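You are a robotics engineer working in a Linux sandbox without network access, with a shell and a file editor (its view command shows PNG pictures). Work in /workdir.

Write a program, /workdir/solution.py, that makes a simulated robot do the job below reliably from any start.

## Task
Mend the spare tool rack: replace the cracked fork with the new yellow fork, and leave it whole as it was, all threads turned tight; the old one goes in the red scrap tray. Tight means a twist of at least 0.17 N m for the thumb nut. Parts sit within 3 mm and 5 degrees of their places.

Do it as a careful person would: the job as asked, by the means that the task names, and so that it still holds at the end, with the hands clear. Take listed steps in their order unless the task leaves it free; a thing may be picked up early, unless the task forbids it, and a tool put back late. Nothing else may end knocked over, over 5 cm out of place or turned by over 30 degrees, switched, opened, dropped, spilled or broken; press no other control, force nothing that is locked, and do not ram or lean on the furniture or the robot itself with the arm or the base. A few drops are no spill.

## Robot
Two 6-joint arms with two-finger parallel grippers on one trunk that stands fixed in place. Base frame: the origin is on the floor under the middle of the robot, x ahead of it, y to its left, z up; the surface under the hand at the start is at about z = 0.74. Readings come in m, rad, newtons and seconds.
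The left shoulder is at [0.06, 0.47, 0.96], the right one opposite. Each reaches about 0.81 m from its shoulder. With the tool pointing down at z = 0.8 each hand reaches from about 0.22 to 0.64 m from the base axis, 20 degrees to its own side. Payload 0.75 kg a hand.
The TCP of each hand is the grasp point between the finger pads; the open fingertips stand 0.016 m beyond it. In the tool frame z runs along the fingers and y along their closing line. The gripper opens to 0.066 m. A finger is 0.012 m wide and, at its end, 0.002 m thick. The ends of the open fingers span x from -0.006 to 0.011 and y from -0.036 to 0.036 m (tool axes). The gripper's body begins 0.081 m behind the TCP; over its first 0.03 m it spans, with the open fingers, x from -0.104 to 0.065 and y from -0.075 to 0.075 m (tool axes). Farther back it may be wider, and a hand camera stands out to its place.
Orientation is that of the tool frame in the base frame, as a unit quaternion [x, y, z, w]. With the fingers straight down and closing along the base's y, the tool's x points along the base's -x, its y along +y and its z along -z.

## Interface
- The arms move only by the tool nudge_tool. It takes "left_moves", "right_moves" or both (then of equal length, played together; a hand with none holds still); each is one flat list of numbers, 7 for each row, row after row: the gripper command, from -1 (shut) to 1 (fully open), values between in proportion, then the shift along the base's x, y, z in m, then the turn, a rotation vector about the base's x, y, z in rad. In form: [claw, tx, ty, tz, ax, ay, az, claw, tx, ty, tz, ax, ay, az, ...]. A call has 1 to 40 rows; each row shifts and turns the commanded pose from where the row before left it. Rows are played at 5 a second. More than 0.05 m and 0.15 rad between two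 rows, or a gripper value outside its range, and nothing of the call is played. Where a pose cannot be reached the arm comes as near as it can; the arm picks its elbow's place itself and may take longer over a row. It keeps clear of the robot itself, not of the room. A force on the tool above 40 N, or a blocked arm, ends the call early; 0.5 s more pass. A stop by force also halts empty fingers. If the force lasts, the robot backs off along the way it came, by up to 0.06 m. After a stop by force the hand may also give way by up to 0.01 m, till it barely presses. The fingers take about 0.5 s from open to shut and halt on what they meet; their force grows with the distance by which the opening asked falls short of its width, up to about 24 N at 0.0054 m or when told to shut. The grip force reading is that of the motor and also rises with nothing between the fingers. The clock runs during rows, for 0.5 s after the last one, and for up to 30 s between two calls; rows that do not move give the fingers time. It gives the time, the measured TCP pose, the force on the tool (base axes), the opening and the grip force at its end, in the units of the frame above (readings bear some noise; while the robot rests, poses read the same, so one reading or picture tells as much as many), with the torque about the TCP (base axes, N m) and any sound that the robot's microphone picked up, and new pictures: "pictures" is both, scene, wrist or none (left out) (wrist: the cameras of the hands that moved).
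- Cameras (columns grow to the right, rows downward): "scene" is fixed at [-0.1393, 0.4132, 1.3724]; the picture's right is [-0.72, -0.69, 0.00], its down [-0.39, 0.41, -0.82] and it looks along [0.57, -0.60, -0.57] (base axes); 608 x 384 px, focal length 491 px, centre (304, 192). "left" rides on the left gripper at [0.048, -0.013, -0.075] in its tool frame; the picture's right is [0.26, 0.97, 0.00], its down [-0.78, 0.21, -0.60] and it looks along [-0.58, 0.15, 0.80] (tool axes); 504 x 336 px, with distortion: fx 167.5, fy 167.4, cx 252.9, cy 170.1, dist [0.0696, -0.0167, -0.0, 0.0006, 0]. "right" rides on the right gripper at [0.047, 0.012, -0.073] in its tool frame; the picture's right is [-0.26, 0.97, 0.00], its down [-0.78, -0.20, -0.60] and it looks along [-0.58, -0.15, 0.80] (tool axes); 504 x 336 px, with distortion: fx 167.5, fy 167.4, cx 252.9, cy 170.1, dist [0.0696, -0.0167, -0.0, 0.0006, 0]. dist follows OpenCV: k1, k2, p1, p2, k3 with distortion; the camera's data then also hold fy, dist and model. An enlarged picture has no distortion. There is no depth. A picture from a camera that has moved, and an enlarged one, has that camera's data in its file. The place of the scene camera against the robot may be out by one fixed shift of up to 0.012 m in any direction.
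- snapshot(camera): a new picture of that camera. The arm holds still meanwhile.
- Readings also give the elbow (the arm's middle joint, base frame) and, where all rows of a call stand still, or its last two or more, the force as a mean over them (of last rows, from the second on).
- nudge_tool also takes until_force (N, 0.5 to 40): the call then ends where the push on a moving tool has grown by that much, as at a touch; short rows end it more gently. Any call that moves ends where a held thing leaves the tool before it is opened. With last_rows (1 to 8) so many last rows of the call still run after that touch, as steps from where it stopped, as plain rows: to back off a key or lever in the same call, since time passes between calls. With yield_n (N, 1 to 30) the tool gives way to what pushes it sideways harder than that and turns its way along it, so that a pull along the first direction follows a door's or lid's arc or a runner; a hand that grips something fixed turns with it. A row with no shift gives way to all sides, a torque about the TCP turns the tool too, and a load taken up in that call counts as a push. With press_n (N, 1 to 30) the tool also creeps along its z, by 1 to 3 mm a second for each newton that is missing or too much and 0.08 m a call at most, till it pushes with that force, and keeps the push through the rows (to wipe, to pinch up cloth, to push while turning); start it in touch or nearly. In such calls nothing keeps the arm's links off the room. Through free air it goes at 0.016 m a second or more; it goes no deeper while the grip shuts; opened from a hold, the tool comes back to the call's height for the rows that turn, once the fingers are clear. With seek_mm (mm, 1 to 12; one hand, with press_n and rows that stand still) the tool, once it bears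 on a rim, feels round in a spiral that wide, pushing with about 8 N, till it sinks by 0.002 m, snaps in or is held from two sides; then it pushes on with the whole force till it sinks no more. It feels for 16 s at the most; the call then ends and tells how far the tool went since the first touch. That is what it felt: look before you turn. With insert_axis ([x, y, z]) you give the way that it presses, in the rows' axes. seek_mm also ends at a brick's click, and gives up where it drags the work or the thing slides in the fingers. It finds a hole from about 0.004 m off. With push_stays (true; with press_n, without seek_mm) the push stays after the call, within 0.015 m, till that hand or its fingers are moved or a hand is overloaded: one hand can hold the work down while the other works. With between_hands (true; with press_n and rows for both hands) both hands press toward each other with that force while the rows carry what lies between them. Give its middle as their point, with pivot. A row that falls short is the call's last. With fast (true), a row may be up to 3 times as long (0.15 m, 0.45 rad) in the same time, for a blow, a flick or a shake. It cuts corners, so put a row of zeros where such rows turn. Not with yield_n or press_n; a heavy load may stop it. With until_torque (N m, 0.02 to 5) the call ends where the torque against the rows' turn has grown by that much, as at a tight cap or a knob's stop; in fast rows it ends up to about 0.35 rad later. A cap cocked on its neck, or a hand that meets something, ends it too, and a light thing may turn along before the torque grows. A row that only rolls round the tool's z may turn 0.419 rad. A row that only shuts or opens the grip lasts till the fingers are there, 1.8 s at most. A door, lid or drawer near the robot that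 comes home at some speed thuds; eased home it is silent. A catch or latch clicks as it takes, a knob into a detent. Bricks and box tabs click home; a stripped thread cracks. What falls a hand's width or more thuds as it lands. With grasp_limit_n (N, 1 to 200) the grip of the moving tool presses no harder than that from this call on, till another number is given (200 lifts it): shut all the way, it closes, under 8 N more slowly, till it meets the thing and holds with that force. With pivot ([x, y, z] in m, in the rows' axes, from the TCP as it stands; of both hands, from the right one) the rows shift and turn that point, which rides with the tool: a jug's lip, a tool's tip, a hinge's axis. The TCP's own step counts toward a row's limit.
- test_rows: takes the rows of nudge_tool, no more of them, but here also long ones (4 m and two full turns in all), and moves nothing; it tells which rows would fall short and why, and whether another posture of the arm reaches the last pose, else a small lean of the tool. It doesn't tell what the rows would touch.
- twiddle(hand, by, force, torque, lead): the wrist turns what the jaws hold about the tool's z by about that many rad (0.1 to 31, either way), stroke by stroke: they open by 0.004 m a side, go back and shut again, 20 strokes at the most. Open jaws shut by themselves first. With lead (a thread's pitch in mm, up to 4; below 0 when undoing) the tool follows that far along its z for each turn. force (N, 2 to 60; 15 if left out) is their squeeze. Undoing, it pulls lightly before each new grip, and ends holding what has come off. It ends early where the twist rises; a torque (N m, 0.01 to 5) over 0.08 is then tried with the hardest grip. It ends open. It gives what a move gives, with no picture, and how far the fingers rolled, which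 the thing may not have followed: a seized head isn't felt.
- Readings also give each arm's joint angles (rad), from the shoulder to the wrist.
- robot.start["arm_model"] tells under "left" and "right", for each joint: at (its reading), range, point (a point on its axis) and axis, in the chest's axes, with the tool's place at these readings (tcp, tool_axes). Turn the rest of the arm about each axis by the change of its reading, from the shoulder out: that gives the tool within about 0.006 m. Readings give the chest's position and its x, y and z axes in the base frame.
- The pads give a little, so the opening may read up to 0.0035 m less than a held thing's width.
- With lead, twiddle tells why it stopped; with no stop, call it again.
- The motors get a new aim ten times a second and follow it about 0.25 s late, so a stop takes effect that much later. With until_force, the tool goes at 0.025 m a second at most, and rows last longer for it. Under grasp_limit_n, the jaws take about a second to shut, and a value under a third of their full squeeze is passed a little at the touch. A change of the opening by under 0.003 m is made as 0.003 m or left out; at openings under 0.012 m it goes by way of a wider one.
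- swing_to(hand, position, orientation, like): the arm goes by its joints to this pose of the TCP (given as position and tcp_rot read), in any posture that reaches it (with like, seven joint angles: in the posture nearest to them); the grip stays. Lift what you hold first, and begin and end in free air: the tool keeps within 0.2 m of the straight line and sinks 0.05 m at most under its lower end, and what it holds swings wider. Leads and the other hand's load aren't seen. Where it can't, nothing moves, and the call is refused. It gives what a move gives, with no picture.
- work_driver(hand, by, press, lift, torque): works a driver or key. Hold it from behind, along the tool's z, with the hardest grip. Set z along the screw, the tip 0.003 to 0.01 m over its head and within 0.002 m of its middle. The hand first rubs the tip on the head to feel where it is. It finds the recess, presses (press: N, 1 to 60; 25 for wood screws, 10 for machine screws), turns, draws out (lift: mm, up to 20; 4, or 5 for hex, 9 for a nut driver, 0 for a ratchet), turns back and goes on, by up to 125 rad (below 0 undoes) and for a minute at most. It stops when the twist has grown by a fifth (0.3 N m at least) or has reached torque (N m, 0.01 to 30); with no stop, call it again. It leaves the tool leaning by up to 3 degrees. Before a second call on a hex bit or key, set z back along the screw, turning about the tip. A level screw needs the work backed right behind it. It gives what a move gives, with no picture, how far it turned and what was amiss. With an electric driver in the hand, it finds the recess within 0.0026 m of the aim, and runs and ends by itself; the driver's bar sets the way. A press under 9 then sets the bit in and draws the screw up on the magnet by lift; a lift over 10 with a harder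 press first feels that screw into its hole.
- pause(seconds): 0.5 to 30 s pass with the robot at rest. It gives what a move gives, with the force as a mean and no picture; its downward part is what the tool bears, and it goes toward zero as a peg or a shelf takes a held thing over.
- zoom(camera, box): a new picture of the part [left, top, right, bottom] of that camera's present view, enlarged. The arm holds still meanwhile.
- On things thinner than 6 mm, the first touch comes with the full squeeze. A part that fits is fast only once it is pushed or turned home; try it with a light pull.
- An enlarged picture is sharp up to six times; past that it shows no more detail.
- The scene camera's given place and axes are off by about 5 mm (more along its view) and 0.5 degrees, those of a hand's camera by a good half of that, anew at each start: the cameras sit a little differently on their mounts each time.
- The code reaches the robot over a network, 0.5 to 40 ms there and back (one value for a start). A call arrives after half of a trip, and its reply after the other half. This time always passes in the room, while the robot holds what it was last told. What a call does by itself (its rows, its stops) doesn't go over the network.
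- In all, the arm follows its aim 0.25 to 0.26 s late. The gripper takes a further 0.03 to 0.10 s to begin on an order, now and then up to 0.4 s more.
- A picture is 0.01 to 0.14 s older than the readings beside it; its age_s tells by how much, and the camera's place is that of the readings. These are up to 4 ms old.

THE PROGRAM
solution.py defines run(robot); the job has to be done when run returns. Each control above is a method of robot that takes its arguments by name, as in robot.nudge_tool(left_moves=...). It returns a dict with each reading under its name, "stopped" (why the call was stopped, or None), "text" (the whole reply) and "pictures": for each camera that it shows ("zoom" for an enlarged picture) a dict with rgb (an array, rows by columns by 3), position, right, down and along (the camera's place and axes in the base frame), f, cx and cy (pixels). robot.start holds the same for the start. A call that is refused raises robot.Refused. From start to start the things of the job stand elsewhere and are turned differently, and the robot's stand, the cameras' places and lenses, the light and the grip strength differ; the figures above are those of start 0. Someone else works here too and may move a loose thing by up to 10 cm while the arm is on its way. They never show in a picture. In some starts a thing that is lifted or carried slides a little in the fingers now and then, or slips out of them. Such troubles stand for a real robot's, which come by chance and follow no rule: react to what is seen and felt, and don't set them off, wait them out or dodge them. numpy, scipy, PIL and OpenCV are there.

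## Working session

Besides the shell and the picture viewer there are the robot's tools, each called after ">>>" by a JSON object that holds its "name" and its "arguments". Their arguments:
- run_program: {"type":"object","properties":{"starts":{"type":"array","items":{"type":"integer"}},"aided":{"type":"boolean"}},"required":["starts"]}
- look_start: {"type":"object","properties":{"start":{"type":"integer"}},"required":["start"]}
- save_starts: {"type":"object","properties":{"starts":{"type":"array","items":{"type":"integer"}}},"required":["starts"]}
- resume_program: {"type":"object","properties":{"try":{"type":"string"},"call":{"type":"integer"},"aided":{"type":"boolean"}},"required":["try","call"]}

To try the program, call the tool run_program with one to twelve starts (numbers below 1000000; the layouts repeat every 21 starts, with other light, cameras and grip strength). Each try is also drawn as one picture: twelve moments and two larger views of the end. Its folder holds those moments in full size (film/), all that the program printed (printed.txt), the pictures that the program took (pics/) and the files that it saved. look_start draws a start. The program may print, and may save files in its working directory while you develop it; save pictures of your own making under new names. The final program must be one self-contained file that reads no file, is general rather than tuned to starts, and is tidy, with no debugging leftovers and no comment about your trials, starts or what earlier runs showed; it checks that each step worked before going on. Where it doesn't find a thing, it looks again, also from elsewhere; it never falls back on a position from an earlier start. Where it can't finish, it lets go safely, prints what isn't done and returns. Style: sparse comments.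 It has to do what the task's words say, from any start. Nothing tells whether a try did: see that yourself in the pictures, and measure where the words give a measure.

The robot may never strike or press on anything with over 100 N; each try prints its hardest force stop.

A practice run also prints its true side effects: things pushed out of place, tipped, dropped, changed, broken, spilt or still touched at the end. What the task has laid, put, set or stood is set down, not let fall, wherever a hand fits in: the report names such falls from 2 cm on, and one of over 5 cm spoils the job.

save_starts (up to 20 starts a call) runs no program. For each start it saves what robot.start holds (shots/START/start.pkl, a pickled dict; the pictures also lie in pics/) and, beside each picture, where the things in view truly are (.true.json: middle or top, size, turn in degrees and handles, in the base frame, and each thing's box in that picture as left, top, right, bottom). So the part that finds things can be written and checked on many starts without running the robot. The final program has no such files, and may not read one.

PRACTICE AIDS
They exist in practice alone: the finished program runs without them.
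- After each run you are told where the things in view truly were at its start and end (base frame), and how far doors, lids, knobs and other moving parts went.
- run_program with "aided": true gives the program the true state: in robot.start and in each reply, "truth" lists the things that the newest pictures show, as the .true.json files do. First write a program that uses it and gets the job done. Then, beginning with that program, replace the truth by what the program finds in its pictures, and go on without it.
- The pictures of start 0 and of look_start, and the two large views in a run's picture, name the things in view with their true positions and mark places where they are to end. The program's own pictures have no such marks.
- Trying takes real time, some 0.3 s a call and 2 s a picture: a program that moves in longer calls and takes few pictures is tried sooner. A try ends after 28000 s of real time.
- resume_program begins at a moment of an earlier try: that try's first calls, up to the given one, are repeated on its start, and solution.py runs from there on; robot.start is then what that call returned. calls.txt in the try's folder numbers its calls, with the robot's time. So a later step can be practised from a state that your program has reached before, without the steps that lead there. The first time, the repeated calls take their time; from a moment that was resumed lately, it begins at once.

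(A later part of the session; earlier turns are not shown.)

```bash
cd /workdir && wc -l src/*.py && cat src/vis.py src/model.py
```

```text
   139 src/arm.py
    26 src/dbg.py
    30 src/dev.py
   135 src/eye.py
    56 src/find.py
    47 src/head.py
   871 src/job.py
    30 src/kin.py
    11 src/main.py
     6 src/main_dev.py
    25 src/mock.py
    61 src/model.py
    10 src/ovl.py
   107 src/plan.py
    58 src/sim.py
   278 src/vis.py
   242 src/world.py
  2132 total
import cv2
import numpy as np
from scipy.ndimage import map_coordinates
from scipy.spatial import ConvexHull
from scipy.spatial.transform import Rotation as Rot

MM = 0.001
UNKNOWN, YELLOW, ORANGE, BRASS, DARK, WHITE, STEEL, TABLE, FINGER, RED = range(10)
# Look of each material: yellowness, log brightness, redness, and how far that brightness can be trusted.
LOOKS = np.array([[.2, 0, 0, 0], [1.05, .5, 0, .7], [.95, .2, 0, .6], [1., -.1, 0, .5], [.05, -.9, 0, 1], [0, .5, 0, .8],
                  [.2, -.1, 0, .4], [.35, 0, 0, .8], [.05, -1.4, 0, 1], [.55, 0, .6, .5]])


def pose(R=None, p=(0, 0, 0)):
    T = np.eye(4)
    T[:3, 3] = p
    if R is not None:
        T[:3, :3] = R
    return T


def shift(x=0., y=0., z=0.):
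    return pose(None, (x, y, z))


def turn(x=0., y=0., z=0.):
    return pose(cv2.Rodrigues(np.array([x, y, z], float))[0])


def raised(T, height):
    return shift(z=height) @ T


def twist(v):
    return pose(turn(*v[3:])[:3, :3], v[:3])


def untwist(T):
    return np.r_[T[:3, 3], Rot.from_matrix(T[:3, :3]).as_rotvec()]


def inv(T):
    return pose(T[:3, :3].T, -T[:3, :3].T @ T[:3, 3])


def apply(T, P):
    return np.asarray(P) @ T[:3, :3].T + T[:3, 3]


def first(pair):
    return pair[0]


def spread_of(*sigmas):
    return np.diag(np.square(sigmas))


class Mesh:
    """Closed surface of flat faces, wound anticlockwise as seen from outside; given in mm."""

    def __init__(self, verts, faces, look, trust=1.):
        self.verts, self.faces, self.look, self.trust = np.array(verts, float) * MM, faces, look, trust
        self.centres = np.array([self.verts[f].mean(0) for f in faces])
        n = np.array([np.cross(self.verts[f], self.verts[np.roll(f, -1)]).sum(0) for f in faces])
        self.normals = n / np.linalg.norm(n, axis=1)[:, None]
        owner = {(a, b): k for k, f in enumerate(faces) for a, b in zip(f, np.roll(f, -1))}
        self.edges = np.array([(a, b, k, owner[b, a]) for (a, b), k in owner.items() if (b, a) in owner])


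def loft(rings, look, trust=1.):
    n, m = len(rings[0]), len(rings)
    faces = [list(range(n))[::-1], list(range(n * (m - 1), n * m))]
    faces += [[j * n + i, j * n + (i + 1) % n, (j + 1) * n + (i + 1) % n, (j + 1) * n + i]
              for j in range(m - 1) for i in range(n)]
    return Mesh(np.concatenate(rings), faces, look, trust)


def prism(outline, z0, z1, look, trust=1.):
    return loft([[(x, y, z) for x, y in outline] for z in (z0, z1)], look, trust)


def box(x0, x1, y0, y1, z0, z1, look, trust=1.):
    return prism([(x0, y0), (x1, y0), (x1, y1), (x0, y1)], z0, z1, look, trust)


def lathe(profile, look, trust=1., n=20, at=(0, 0)):
    a = np.arange(n) * 2 * np.pi / n
    return loft([np.c_[at[0] + r * np.cos(a), at[1] + r * np.sin(a), np.full(n, z)] for r, z in profile], look, trust)


def hull(points, look, trust=1.):
    P = np.array(points, float)
    H = ConvexHull(P)
    faces = [list(f if np.cross(P[f[1]] - P[f[0]], P[f[2]] - P[f[0]]) @ e[:3] > 0 else f[::-1])
             for f, e in zip(H.simplices, H.equations)]
    return Mesh(P, faces, look, trust)


class View:
    """An undistorted picture with the camera's reported pose."""

    def __init__(self, pic):
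        self.rgb, self.f = np.asarray(pic['rgb']), pic['f']
        self.c = np.array([pic['cx'], pic['cy']]) - .5
        if pic.get('dist') is not None:
            K = np.array([[self.f, 0, self.c[0]], [0, pic.get('fy', self.f), self.c[1]], [0, 0, 1]])
            new = np.array([[self.f, 0, self.c[0]], [0, self.f, self.c[1]], [0, 0, 1]])
            self.rgb = cv2.undistort(self.rgb, K, np.array(pic['dist'], float), None, new)
        axes = np.array([pic['right'], pic['down'], pic['along']], float).T
        self.T = pose(Rot.from_matrix(axes).as_matrix(), pic['position'])
        self.h, self.w = self.rgb.shape[:2]
        r, g, b = np.moveaxis(cv2.GaussianBlur(self.rgb.astype(np.float32), (0, 0), .8), 2, 0)
        light = (r + g + b) / 3 + 14
        glare = np.clip((g - 215) / 40, 0, 1) * np.clip((g - b - 20) / 40, 0, 1)
        self.yellow = np.maximum(((r + g) / 2 - b) / light, .9 * glare)
        self.red, self.bright = (r - g) / light, np.log(light)

    def project(self, P):
        return self.f * P[..., :2] / np.maximum(P[..., 2:], 1e-3) + self.c

    def inside(self, uv, margin=2):
        return (uv > margin).all(-1) & (uv < (self.w - 1 - margin, self.h - 1 - margin)).all(-1)


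def render(view, items):
    """Index and inverse depth of the nearest of the (mesh, pose in the camera) items at each pixel."""
    index = np.full((view.h, view.w), -1, np.int16)
    near = np.zeros((view.h, view.w), np.float32)
    xs, ys = (np.arange(view.w) - view.c[0]) / view.f, (np.arange(view.h) - view.c[1]) / view.f
    for k, (mesh, T) in enumerate(items):
        P = apply(T, mesh.verts)
        uv = view.project(P)
        if P[:, 2].max() < .01 or (uv.max(0) < 0).any() or (uv.min(0) > (view.w, view.h)).any():
            continue
        N = mesh.normals @ T[:3, :3].T
        d = (N * apply(T, mesh.centres)).sum(1)
        for j in np.flatnonzero(d < -1e-6):
            Q = P[mesh.faces[j]]
            if Q[:, 2].min() < .008:
                Q = clip_near(Q, .008)
                if len(Q) < 3:
                    continue
            q = view.project(Q)
            x0, y0 = np.maximum(np.floor(q.min(0)).astype(int), 0)
            x1, y1 = np.minimum(np.ceil(q.max(0)).astype(int) + 1, (view.w, view.h))
            if x1 <= x0 or y1 <= y0:
                continue
            mask = np.zeros((y1 - y0, x1 - x0), np.uint8)
            cv2.fillPoly(mask, [np.round((q - (x0, y0)) * 16).astype(np.int32)], 1, shift=4)
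            w = (N[j, 0] * xs[None, x0:x1] + N[j, 1] * ys[y0:y1, None] + N[j, 2]) / d[j]
            w = np.clip(w, 1 / Q[:, 2].max(), 1 / Q[:, 2].min())
            win = (mask > 0) & (w > near[y0:y1, x0:x1])
            near[y0:y1, x0:x1][win] = w[win]
            index[y0:y1, x0:x1][win] = k
    return index, near


def clip_near(Q, z):
    out = []
    for a, b in zip(Q, np.roll(Q, -1, 0)):
        if a[2] >= z:
            out.append(a)
        if (a[2] >= z) != (b[2] >= z):
            out.append(a + (b - a) * (z - a[2]) / (b[2] - a[2]))
    return np.array(out)


def outline(view, items, count, spacing=4.):
    """Visible outline points of the first count items: place, tangent, expected contrast, trust."""
    index, near = render(view, items)
    looks = np.array([m.look for m, _ in items] + [UNKNOWN])
    hidden = cv2.dilate((looks[index] == FINGER).astype(np.uint8), np.ones((9, 9), np.uint8)) > 0
    rows = []
    for k, (mesh, T) in enumerate(items[:count]):
        if mesh.trust <= 0 or not (index == k).any():
            continue
        P = apply(T, mesh.verts)
        front = ((mesh.normals @ T[:3, :3].T) * apply(T, mesh.centres)).sum(1) < 0
        e = mesh.edges[front[mesh.edges[:, 2]] & ~front[mesh.edges[:, 3]]]
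        e = e[np.minimum(P[e[:, 0], 2], P[e[:, 1], 2]) > .008]
        A, B = P[e[:, 0]], P[e[:, 1]]
        length = np.minimum(np.linalg.norm(view.project(A) - view.project(B), axis=1), 2000)
        n = np.diff(np.r_[0, np.round(np.cumsum(length) / spacing)]).astype(int)
        if not n.sum():
            continue
        i = np.repeat(np.arange(len(e)), n)
        t = np.concatenate([(np.arange(m) + .5) / m for m in n if m])[:, None]
        X = 1 / ((1 - t) / A[i, 2:] + t / B[i, 2:]) * ((1 - t) * A[i] / A[i, 2:] + t * B[i] / B[i, 2:])
        D = (B - A)[i] / np.linalg.norm((B - A)[i], axis=1)[:, None]
        uv, normal = image_line(view, X, D)
        ok = view.inside(uv, 5)
        X, D, uv, normal = X[ok], D[ok], uv[ok], normal[ok]
        at = lambda image, s: image[tuple(np.round(uv + s * normal).astype(int).T[::-1])]
        ok = (at(index, -1.5) == k) & (at(index, 2.2) != k) & (at(near, 2.2) < 1 / (X[:, 2] * (1 - 5 / view.f)))
        ok &= looks[at(index, 2.2)] != mesh.look
        ok &= at(near, -1.5) < 1 / (X[:, 2] * (1 - 20 / view.f))
        if mesh.look != FINGER:
            ok &= ~at(hidden, 0)
        outer = LOOKS[looks[at(index, 2.2)]]
        contrast = LOOKS[mesh.look, :3] - outer[:, :3]
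        contrast[:, 1] *= .7 * np.minimum(LOOKS[mesh.look, 3], outer[:, 3])
        if mesh.look in (FINGER, DARK):
            contrast[outer[:, 3] == 0] = (0, -.6, 0)
        ok &= np.linalg.norm(contrast, axis=1) > .25
        rows.append(np.c_[X, D, contrast, np.full(len(X), mesh.trust)][ok])
    return np.concatenate(rows) if rows else np.zeros((0, 10))


def image_line(view, X, D):
    uv = view.project(X)
    t = view.project(X + 1e-4 * D) - uv
    t /= np.linalg.norm(t, axis=1)[:, None] + 1e-12
    return uv, np.c_[-t[:, 1], t[:, 0]]


def edge_scores(view, uv, normal, contrast, reach):
    s = np.arange(-reach - 1, reach + 2.)
    along = np.c_[normal[:, 1], -normal[:, 0]]
    pts = uv[:, None, None] + s[None, :, None, None] * normal[:, None, None] \
        + np.array([-1.5, 0, 1.5])[None, None, :, None] * along[:, None, None]
    grid = [pts[..., 1], pts[..., 0]]
    unit = contrast / np.linalg.norm(contrast, axis=1)[:, None]
    line = sum(w * unit[:, i:i + 1] * map_coordinates(im, grid, order=1, mode='nearest').mean(2)
               for i, (w, im) in enumerate(((1, view.yellow), (.7, view.bright), (1, view.red))))
    return s[1:-1], line[:, :-2] - line[:, 2:]


def find_edges(view, uv, normal, contrast, reach):
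    s, score = edge_scores(view, uv, normal, contrast, reach)
    peak = (score[:, 1:-1] >= score[:, :-2]) & (score[:, 1:-1] >= score[:, 2:])
    j = 1 + np.argmax(peak * np.minimum(score[:, 1:-1], .35) * np.exp(-.5 * (s[1:-1] / (.8 * reach)) ** 2), 1)
    a, b, c = (score[np.arange(len(j)), j + o] for o in (-1, 0, 1))
    ok = (b >= a) & (b >= c) & (b > .06)
    return s[j] + np.clip(.5 * (a - c) / np.minimum(a - 2 * b + c, -1e-6), -.5, .5), ok * np.clip(b / .2, 0, 1)


def fit(views, parts, T, spread, others=(), reaches=(12, 6, 3), pivot=None, guess=None):
    """Refine the pose T of a rigid group of (mesh, pose) parts, seen in (view, camera pose) pairs.

    spread is the prior's covariance about the pivot. Returns the pose, the share of the outline that lies
    on an edge, and the covariance that is left."""
    pivot = np.eye(4) if pivot is None else pivot
    prior, G = T @ pivot, (T if guess is None else guess) @ pivot
    W = np.linalg.inv(spread)
    H, share = W, 0.
    for reach in reaches:
        seen = []
        for view, C in views:
            items = [(m, inv(C) @ G @ inv(pivot) @ L) for m, L in parts] + [(m, inv(C) @ L) for m, L in others]
            o = outline(view, items, len(parts))
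            back = inv(G) @ C
            if len(o):
                seen.append((view, C, apply(back, o[:, :3]), o[:, 3:6] @ back[:3, :3].T, o[:, 6:9], o[:, 9]))
        if not seen:
            break
        for _ in range(2):
            found = []
            for view, C, X, D, contrast, trust in seen:
                A = inv(C) @ G
                uv, normal = image_line(view, apply(A, X), D @ A[:3, :3].T)
                s, w = find_edges(view, uv, normal, contrast, reach)
                found.append((uv + s[:, None] * normal, normal, w * trust))
            for width in (1., .6, .4, .4):
                H, g, hits, total = W.copy(), -W @ untwist(inv(prior) @ G), 0., 0.
                for (view, C, X, _, _, trust), (target, normal, w) in zip(seen, found):
                    A = inv(C) @ G
                    P = apply(A, X)
                    r = ((target - view.project(P)) * normal).sum(1)
                    dP = view.f / P[:, 2:] * np.c_[normal, -(normal * P[:, :2]).sum(1) / P[:, 2]] @ A[:3, :3]
                    J = np.c_[dP, np.cross(X, dP)]
                    weight = w / (1 + (r / (width * reach * .5)) ** 2) ** 2 / 2.5 ** 2
                    H += J.T @ (J * weight[:, None])
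                    g += J.T @ (weight * r)
                    hits += (trust * (w > 0) * (abs(r) < np.maximum(1.5, .0006 * view.f / P[:, 2]))).sum()
                    total += trust.sum()
                G = G @ twist(np.linalg.solve(H, g))
                share = hits / total
    return twist(untwist(G @ inv(pivot))), share, np.linalg.inv(H)
from vis import *

# Rack frame: origin between the studs of the middle fork on the rail's top, x to the back, z up.
PITCH, STUD_Y, SEAT_X, TABLE_Z, RAIL_Z = .1085, .022, -.057, -.105, .845
FORK_H, STRIP_H, FLAT, KNOB_Z = .009, .008, .0215, .0776


def fork_mesh(look):
    arc = [(-57 + 19 * np.cos(a), 19 * np.sin(a)) for a in np.linspace(np.pi / 2, .39, 6)]
    half = [(25, 32), (-62, 31.9), (-80, 31.4), (-98, 30.3), (-99.7, 28.5), (-99.7, 24), (-98, 22.3),
            (-74.5, 16.1), (-62, 18.9)] + arc + [(-28, 6.1)]
    return prism(half + [(x, -y) for x, y in half[::-1]], 0, 9, look)


FORK, OLD_FORK = fork_mesh(YELLOW), fork_mesh(ORANGE)
STRIP = box(-9, 9, -31, 31, 0, 8, DARK, .7)
NUT = lathe([(7, 0), (7, 4), (11, 4.01), (11, 14)], BRASS, .7)
STUD = lathe([(3, 0), (3, 26.5), (2, 28)], STEEL, 0, 10)
RAIL = box(-33, 25, -154, 154, -99, 0, WHITE, .3)
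BASE = box(-37.5, 32, -179, 179, -105, -99, DARK, .3)
HOLDER = [lathe([(15.4, 12), (8.6, 60)], STEEL, .3),
          lathe([(23, 9), (23, 12)], STEEL, .3),
          lathe([(18, -2), (18, 9)], STEEL, 0),
          lathe([(23, -5), (23, -2)], STEEL, 0),
          lathe([(12, -15), (12, -5)], STEEL, 0),
          lathe([(8, 60.5), (7.8, 64.6), (4, 64.61), (4, 74.5), (5.7, 76), (5.7, 79.3), (4, 81.6)], DARK, .5, 12),
          lathe([(17, -42), (17, -20)], DARK, .3),
          lathe([(5, -75), (5, -42)], BRASS, 0, 8)]
SHADE = box(25, 74, -200, 200, -105, -15, DARK, 0)
TABLE_TOP = box(-250, 60, -700, 350, -200, -105, TABLE, 0)
TRAY = [box(-79, 79, -61, 61, 0, 2, RED), box(-79, -75, -61, 61, 0, 25, RED), box(75, 79, -61, 61, 0, 25, RED),
        box(-79, 79, -61, -57, 0, 25, RED), box(-79, 79, 57, 61, 0, 25, RED)]


def station(y, fork=FORK, strip=True, nuts=(-1, 1), holder=True):
    parts = [(STUD, shift(0, y + s * STUD_Y)) for s in (-1, 1) if s not in nuts]
    parts += [(NUT, shift(0, y + s * STUD_Y, FORK_H + STRIP_H)) for s in nuts]
    parts += [(fork, shift(0, y))] if fork else []
    parts += [(STRIP, shift(0, y, FORK_H))] if strip else []
    return parts + ([(m, shift(SEAT_X, y)) for m in HOLDER] if holder else [])


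def rack_parts(**middle):
    return station(0, **middle) + station(PITCH) + station(-PITCH) + [(m, np.eye(4)) for m in (RAIL, BASE, TABLE_TOP)]


def finger_meshes(s):
    flip = lambda ring: [(x, s * y, z) for x, y, z in ring[::s]]
    tip = loft([flip([(-13.1, 3, -14), (13.4, 3, -14), (13.4, 15.9, -14), (-6, 14, -14)]),
                flip([(-2.1, 0, 15.9), (7.7, 0, 16), (7.7, 1.95, 16), (-2.1, 1.95, 15.9)])], FINGER)
    neck = [(-12.5, 3.3, -13), (13, 3.3, -13), (13, 15, -13), (-25, 6, -50), (17, 6, -38), (17, 27, -38), (-20, 25, -50)]
    root = [(-22, 6, -50), (-22, 26, -50)] + [(x, y, z) for x, z in ((18, -35), (28, -42), (28, -52), (20, -82), (-16, -82))
                                              for y in (4, 27)]
    return [tip] + [hull(flip(part), FINGER, 0) for part in (neck, root)]


FINGERS = {s: finger_meshes(s) for s in (-1, 1)}


def fingers(width):
    return [(m, shift(-.003, s * width / 2, -.016)) for s in (-1, 1) for m in FINGERS[s]]
```

```bash
cd /workdir && cat src/arm.py src/eye.py
```

```text
import numpy as np
from scipy.spatial.transform import Rotation as Rot
from vis import *

UPPER, FOREARM, HAND = np.array([.06, 0, .3]), .3, .1997
LIMITS = np.array([[-3.0, 3.0], [-1.75, 1.17], [.5, 3.0], [-2.9, 2.9], [.15, 2.12], [-3.0, 3.0]])
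STIFFNESS = np.array([43, 265, 227, 78, 37, 10.4])
LEVERS = np.array([.55, .55, .4, .2, .2, .05])
WRIST_TO_TOOL = turn(y=np.pi / 2)
OPEN = .066


class Trouble(Exception):
    pass


def between(A, B, t):
    v = Rot.from_matrix(B[:3, :3] @ A[:3, :3].T).as_rotvec()
    return pose(turn(*t * v)[:3, :3] @ A[:3, :3], A[:3, 3] + t * (B[:3, 3] - A[:3, 3]))


def gap(A, B):
    d = untwist(inv(A) @ B)
    return np.linalg.norm(d[:3]), np.linalg.norm(d[3:])


class Chain:
    def __init__(self, name):
        self.name, self.sign = name, -1 if name == 'left' else 1
        self.shoulder = np.array([.06, -.47 * self.sign, .96])

    def frames(self, q):
        s = self.sign
        steps = [turn(y=q[1]), shift(*UPPER) @ turn(y=q[2] - np.pi / 2), shift(FOREARM) @ turn(x=s * q[3]),
                 turn(y=q[4]), turn(x=s * q[5])]
        out = [pose(None, self.shoulder) @ turn(z=s * q[0])]
        for step in steps:
            out.append(out[-1] @ step)
        return out

    def fk(self, q):
        return self.frames(q)[-1] @ shift(HAND) @ WRIST_TO_TOOL

    def torques(self, q, force, reach=HAND):
        """Joint torques of a force (base axes) that acts this far from the wrist."""
        F, s = self.frames(q), self.sign
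        axes = [s * F[0][:3, 2], F[1][:3, 1], F[2][:3, 1], s * F[3][:3, 0], F[4][:3, 1], s * F[5][:3, 0]]
        return (np.cross(apply(F[5], (reach, 0, 0)) - np.array(F)[:, :3, 3], force) * axes).sum(1)

    def solve(self, T):
        v = T[:3, 3] - HAND * T[:3, 2] - self.shoulder
        upper, offset = np.linalg.norm(UPPER), np.arctan2(UPPER[0], UPPER[2])
        bend = np.arccos(np.clip((v @ v - upper ** 2 - FOREARM ** 2) / (2 * upper * FOREARM), -1, 1))
        rise = np.arctan2(v[2], np.hypot(*v[:2])) \
            + np.arctan2(FOREARM * np.sin(bend), upper + FOREARM * np.cos(bend))
        waist, lean, elbow = np.arctan2(v[1], v[0]), np.pi / 2 - rise - offset, bend + offset
        A = (inv(turn(z=waist) @ turn(y=lean + elbow - np.pi / 2)) @ T @ inv(WRIST_TO_TOOL))[:3, :3]
        return np.array([self.sign * waist, lean, elbow, self.sign * np.arctan2(A[1, 0], -A[2, 0]),
                         np.arccos(np.clip(A[0, 0], -1, 1)), self.sign * np.arctan2(A[0, 1], A[0, 2])])


class Arm(Chain):
    """Steers an arm by its joints, making up for their sag and friction."""

    def __init__(self, rig, name):
        super().__init__(name)
        self.rig, self.claw, self.load = rig, 1., 0.
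        self.trim = np.zeros((2, 6))
        self.note(rig.robot.start)
        self.cmd = self.q.copy()

    def note(self, reply):
        get = lambda key: reply[f'{self.name}_{key}']
        self.read = pose(Rot.from_quat(get('tcp_rot')).as_matrix(), get('position'))
        self.q, self.width, self.force = self.solve(self.read), get('width'), np.array(get('ft_force'))
        self.torque = np.array(get('torque'))

    def lag(self, q, way):
        """How far each joint stays beyond its command when it goes up (1), down (-1) or stands (0)."""
        lever = self.torques(q, (0, 0, -1), .1)
        middle = MM * (np.array([0, -2, 7, 0, 0, 0]) + np.array([0, 53, 0, 60, 30, 0]) * lever)
        half = MM * (np.array([2.3, 5, 9, 4, 5.5, 4.5]) + np.array([0, 30, 0, 0, 0, 0]) * abs(lever))
        weight = self.torques(q, (0, 0, -self.load)) / STIFFNESS
        return middle + weight - way * half + (1 + way) / 2 * self.trim[0] + (1 - way) / 2 * self.trim[1]

    def swing(self, q):
        T = self.fk(q)
        self.rig.call('swing_to', hand=self.name, position=T[:3, 3].tolist(), like=np.insert(q, 2, 0).tolist(),
                      orientation=Rot.from_matrix(T[:3, :3]).as_quat().tolist())
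        self.cmd = q.copy()

    def play(self, steps, **options):
        """Play (joint command, opening) steps; False if the robot stopped early."""
        rows, last = [], self.fk(self.cmd)
        for q, width in steps:
            T = self.fk(q)
            d, a = T[:3, 3] - last[:3, 3], Rot.from_matrix(T[:3, :3] @ last[:3, :3].T).as_rotvec()
            n = int(max(np.linalg.norm(d) / .048, np.linalg.norm(a) / .145)) + 1
            self.claw = self.claw if width is None else float(np.clip(2 * width / OPEN - 1, -1, 1))
            rows += [([self.claw, *np.round(d / n, 7), *np.round(a / n, 7)], q)] * n
            last = T
        for k in range(0, len(rows), 40):
            flat = [float(x) for row, _ in rows[k:k + 40] for x in row]
            reply = self.rig.call('nudge_tool', **{self.name + '_moves': flat}, pictures='none', **options)
            self.cmd = rows[k:k + 40][-1][1].copy()
            if reply['stopped']:
                print(f'{self.name} hand: {reply["stopped"]}')
                self.swing(self.q - self.lag(self.q, 0))
                return False
        return True

    def steps(self, path, force=(0, 0, 0), slack=.0003):
        """Commands that take the joints along a path, and the way each joint last went."""
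        out, q, way = [], self.q, np.zeros(6)
        for k, aim in enumerate(path):
            ahead = path[min(k + 2, len(path) - 1)] - q
            new = np.where((abs(ahead) * LEVERS > slack) | (way * ahead > 0), np.sign(ahead), 0)
            push = self.torques(aim, force) / STIFFNESS
            if k == 0:
                out.append((q - self.lag(q, new) + push, None))
            way, q = new, np.where(new * (aim - q) > 0, aim, q)
            out.append((q - self.lag(q, way) + push, None))
        return out, way

    def follow(self, path, rest=2, learn=0., force=(0, 0, 0), slack=.0003, width=None, **options):
        steps, way = self.steps(path, force, slack)
        first = [] if width is None else [(self.cmd, width)]
        done = self.play(first + steps + steps[-1:] * rest, **options)
        if done:
            miss = np.clip(self.q - path[-1], -.01, .01)
            self.trim = np.clip(self.trim + learn * miss * [way > 0, way < 0], -.018, .018)
        return done

    def grip(self, width, **options):
        self.play([(self.cmd, width)], **options)
        return self.width

    def relax(self):
        self.play([(self.q - self.lag(self.q, 0), None)])
from arm import *
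from model import *

FULL, WIDE, TIPS = (20, 0, 484, 309), (60, 10, 444, 266), (170, 90, 340, 203)
TIP = shift(.003, 0, .016)
# What the motors' readings may be off by: the rack's pose, the joints' zeros, their give, and a local rest.
DOUBT = np.array([.02, .02, .006, .005, .005, .06] + [.03] * 6 + [.01, .05, .03, .03] + [.0006] * 3 + [.002] * 3)


def tool(p, azimuth=0, tilt=0):
    """Pose of the fingertips at p, the hand leaning by tilt toward -x turned by azimuth (degrees)."""
    return pose(None, p) @ turn(z=np.radians(azimuth)) @ turn(y=np.pi - np.radians(tilt))


class Hand(Arm):
    """An arm that learns from its camera where its fingertips truly are in the rack's frame."""

    def __init__(self, rig, name):
        super().__init__(rig, name)
        self.camera = inv(self.read) @ View(rig.robot.start['pictures'][name]).T
        self.mount, self.base = inv(TIP) @ self.camera, np.eye(4)
        self.x, self.P, self.seen_at = np.zeros(len(DOUBT)), np.diag(DOUBT ** 2), self.q

    def tip_at(self, q, x=None):
        x = self.x if x is None else x
        give = np.r_[0, x[12:16], 0] * self.torques(q, (0, 0, -1), .1)
        return twist(x[:6]) @ self.base @ self.fk(q + x[6:12] + give) @ TIP @ twist(x[16:] * self.nearness(q))

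    def nearness(self, q):
        return np.exp(-np.sum(np.square(q - self.seen_at)) / .3)

    @property
    def tip(self):
        return self.tip_at(self.q)

    def joints(self, T):
        """The joint readings that put the fingertips at T, or None."""
        aim = inv(twist(self.x[:6]) @ self.base)
        exact = self.solve(aim @ T @ inv(TIP))
        if exact[2] < LIMITS[2, 0] - .05:
            return None
        q = exact - self.x[6:12]
        for _ in range(2):
            q = q + exact - self.solve(aim @ self.tip_at(q) @ inv(TIP))
        return q if (q > LIMITS[:, 0]).all() and (q < LIMITS[:, 1]).all() else None

    def path(self, poses):
        out = [self.joints(T) for T in poses]
        if any(q is None for q in out):
            raise Trouble('a pose is out of reach')
        return out

    def line(self, T, step=.02, start=None):
        start = self.tip if start is None else start
        d, a = gap(start, T)
        n = int(max(d / step, a / (6 * step))) + 1
        return [between(start, T, (k + 1) / n) for k in range(n)]

    def move(self, T, step=.02, **options):
        return self.follow(self.path(self.line(T, step)), **options)

    def settle(self, T, tolerance=.0008, point=(0, 0, 0), tries=6):
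        """Move to T in free air until a point of the hand is within the tolerance."""
        miss = lambda: np.linalg.norm(apply(self.tip, point) - apply(T, point))
        for _ in range(tries):
            if miss() < tolerance and gap(self.tip, T)[1] < .012:
                break
            self.move(T, .006 if miss() < .03 else .02, learn=.35 if miss() < .03 else 0, slack=tolerance / 2)
        return miss()

    def sink(self, T, tolerance=.0007):
        """Come down onto T in free air, so that the joints can go on downward without turning back."""
        for _ in range(4):
            self.move(raised(T, .005), .004, learn=.2)
            self.move(T, .003, learn=.4)
            if np.linalg.norm((self.tip - T)[:3, 3] * (1, 1, .3)) < tolerance:
                break

    def look(self, box=WIDE):
        view = View(self.rig.robot.zoom(camera=self.name, box=list(box))['pictures']['zoom'])
        self.read = view.T @ inv(self.camera)
        self.q = self.solve(self.read)
        return view

    def calibrate(self):
        view, parts = self.look(TIPS), fingers(self.width)
        along = self.mount[:3, 2]
        for seed in (0, .006, -.006, .012, -.012):
            K, share, _ = fit([(view, self.mount)], parts, pose(None, seed * along), spread_of(*[.005] * 3, *[.003] * 3),
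                              reaches=(36, 24, 12, 6, 3, 3), pivot=self.mount)
            if share > .8:
                self.mount = inv(K) @ self.mount
                return True
        return False

    def jacobian(self, q):
        back = inv(self.tip_at(q))
        return np.array([untwist(back @ self.tip_at(q, self.x + 1e-5 * e)) / 1e-5 for e in np.eye(len(DOUBT))]).T

    def doubt(self, q):
        J = self.jacobian(q)
        return np.sqrt(np.diag(J @ self.P @ J.T) @ [1, 1, 1, .01, .01, .01])

    def locate(self, parts, held=(), view=None, least=.55, guess=None):
        """Correct the hand's own pose by a picture of the rack; returns how well the picture fitted."""
        view = view or self.look()
        keep = np.r_[np.ones(16), np.full(6, .9 * self.nearness(self.q))]
        self.x, self.P = self.x * keep, self.P * np.outer(keep, keep) + np.diag((1 - keep ** 2) * DOUBT ** 2)
        self.seen_at = self.q
        T, J = self.tip, self.jacobian(self.q)
        S = J @ self.P @ J.T
        others = [(m, T @ L) for m, L in fingers(self.width) + list(held)]
        for reaches in [(10, 5, 3)] * int(guess is not None or self.doubt(self.q) < .003) + [(30, 20, 12, 6, 3), (50, 36, 24, 16, 10, 6, 3)]:
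            G, share, left = fit([(view, T @ self.mount)], parts, np.eye(4), S, others, reaches, T, guess)
            if share > least:
                gain = self.P @ J.T @ np.linalg.inv(S)
                self.x = self.x + gain @ untwist(inv(T) @ inv(G) @ T)
                self.P = self.P - gain @ (S - left) @ gain.T
                break
        return share


class Rig:
    def __init__(self, robot):
        self.robot = robot
        self.hands = [Hand(self, name) for name in ('left', 'right')]

    def call(self, control, **arguments):
        try:
            reply = getattr(self.robot, control)(**arguments)
        except self.robot.Refused as refusal:
            raise Trouble(f'the robot refuses: {refusal}') from None
        for hand in self.hands:
            hand.note(reply)
        return reply
```

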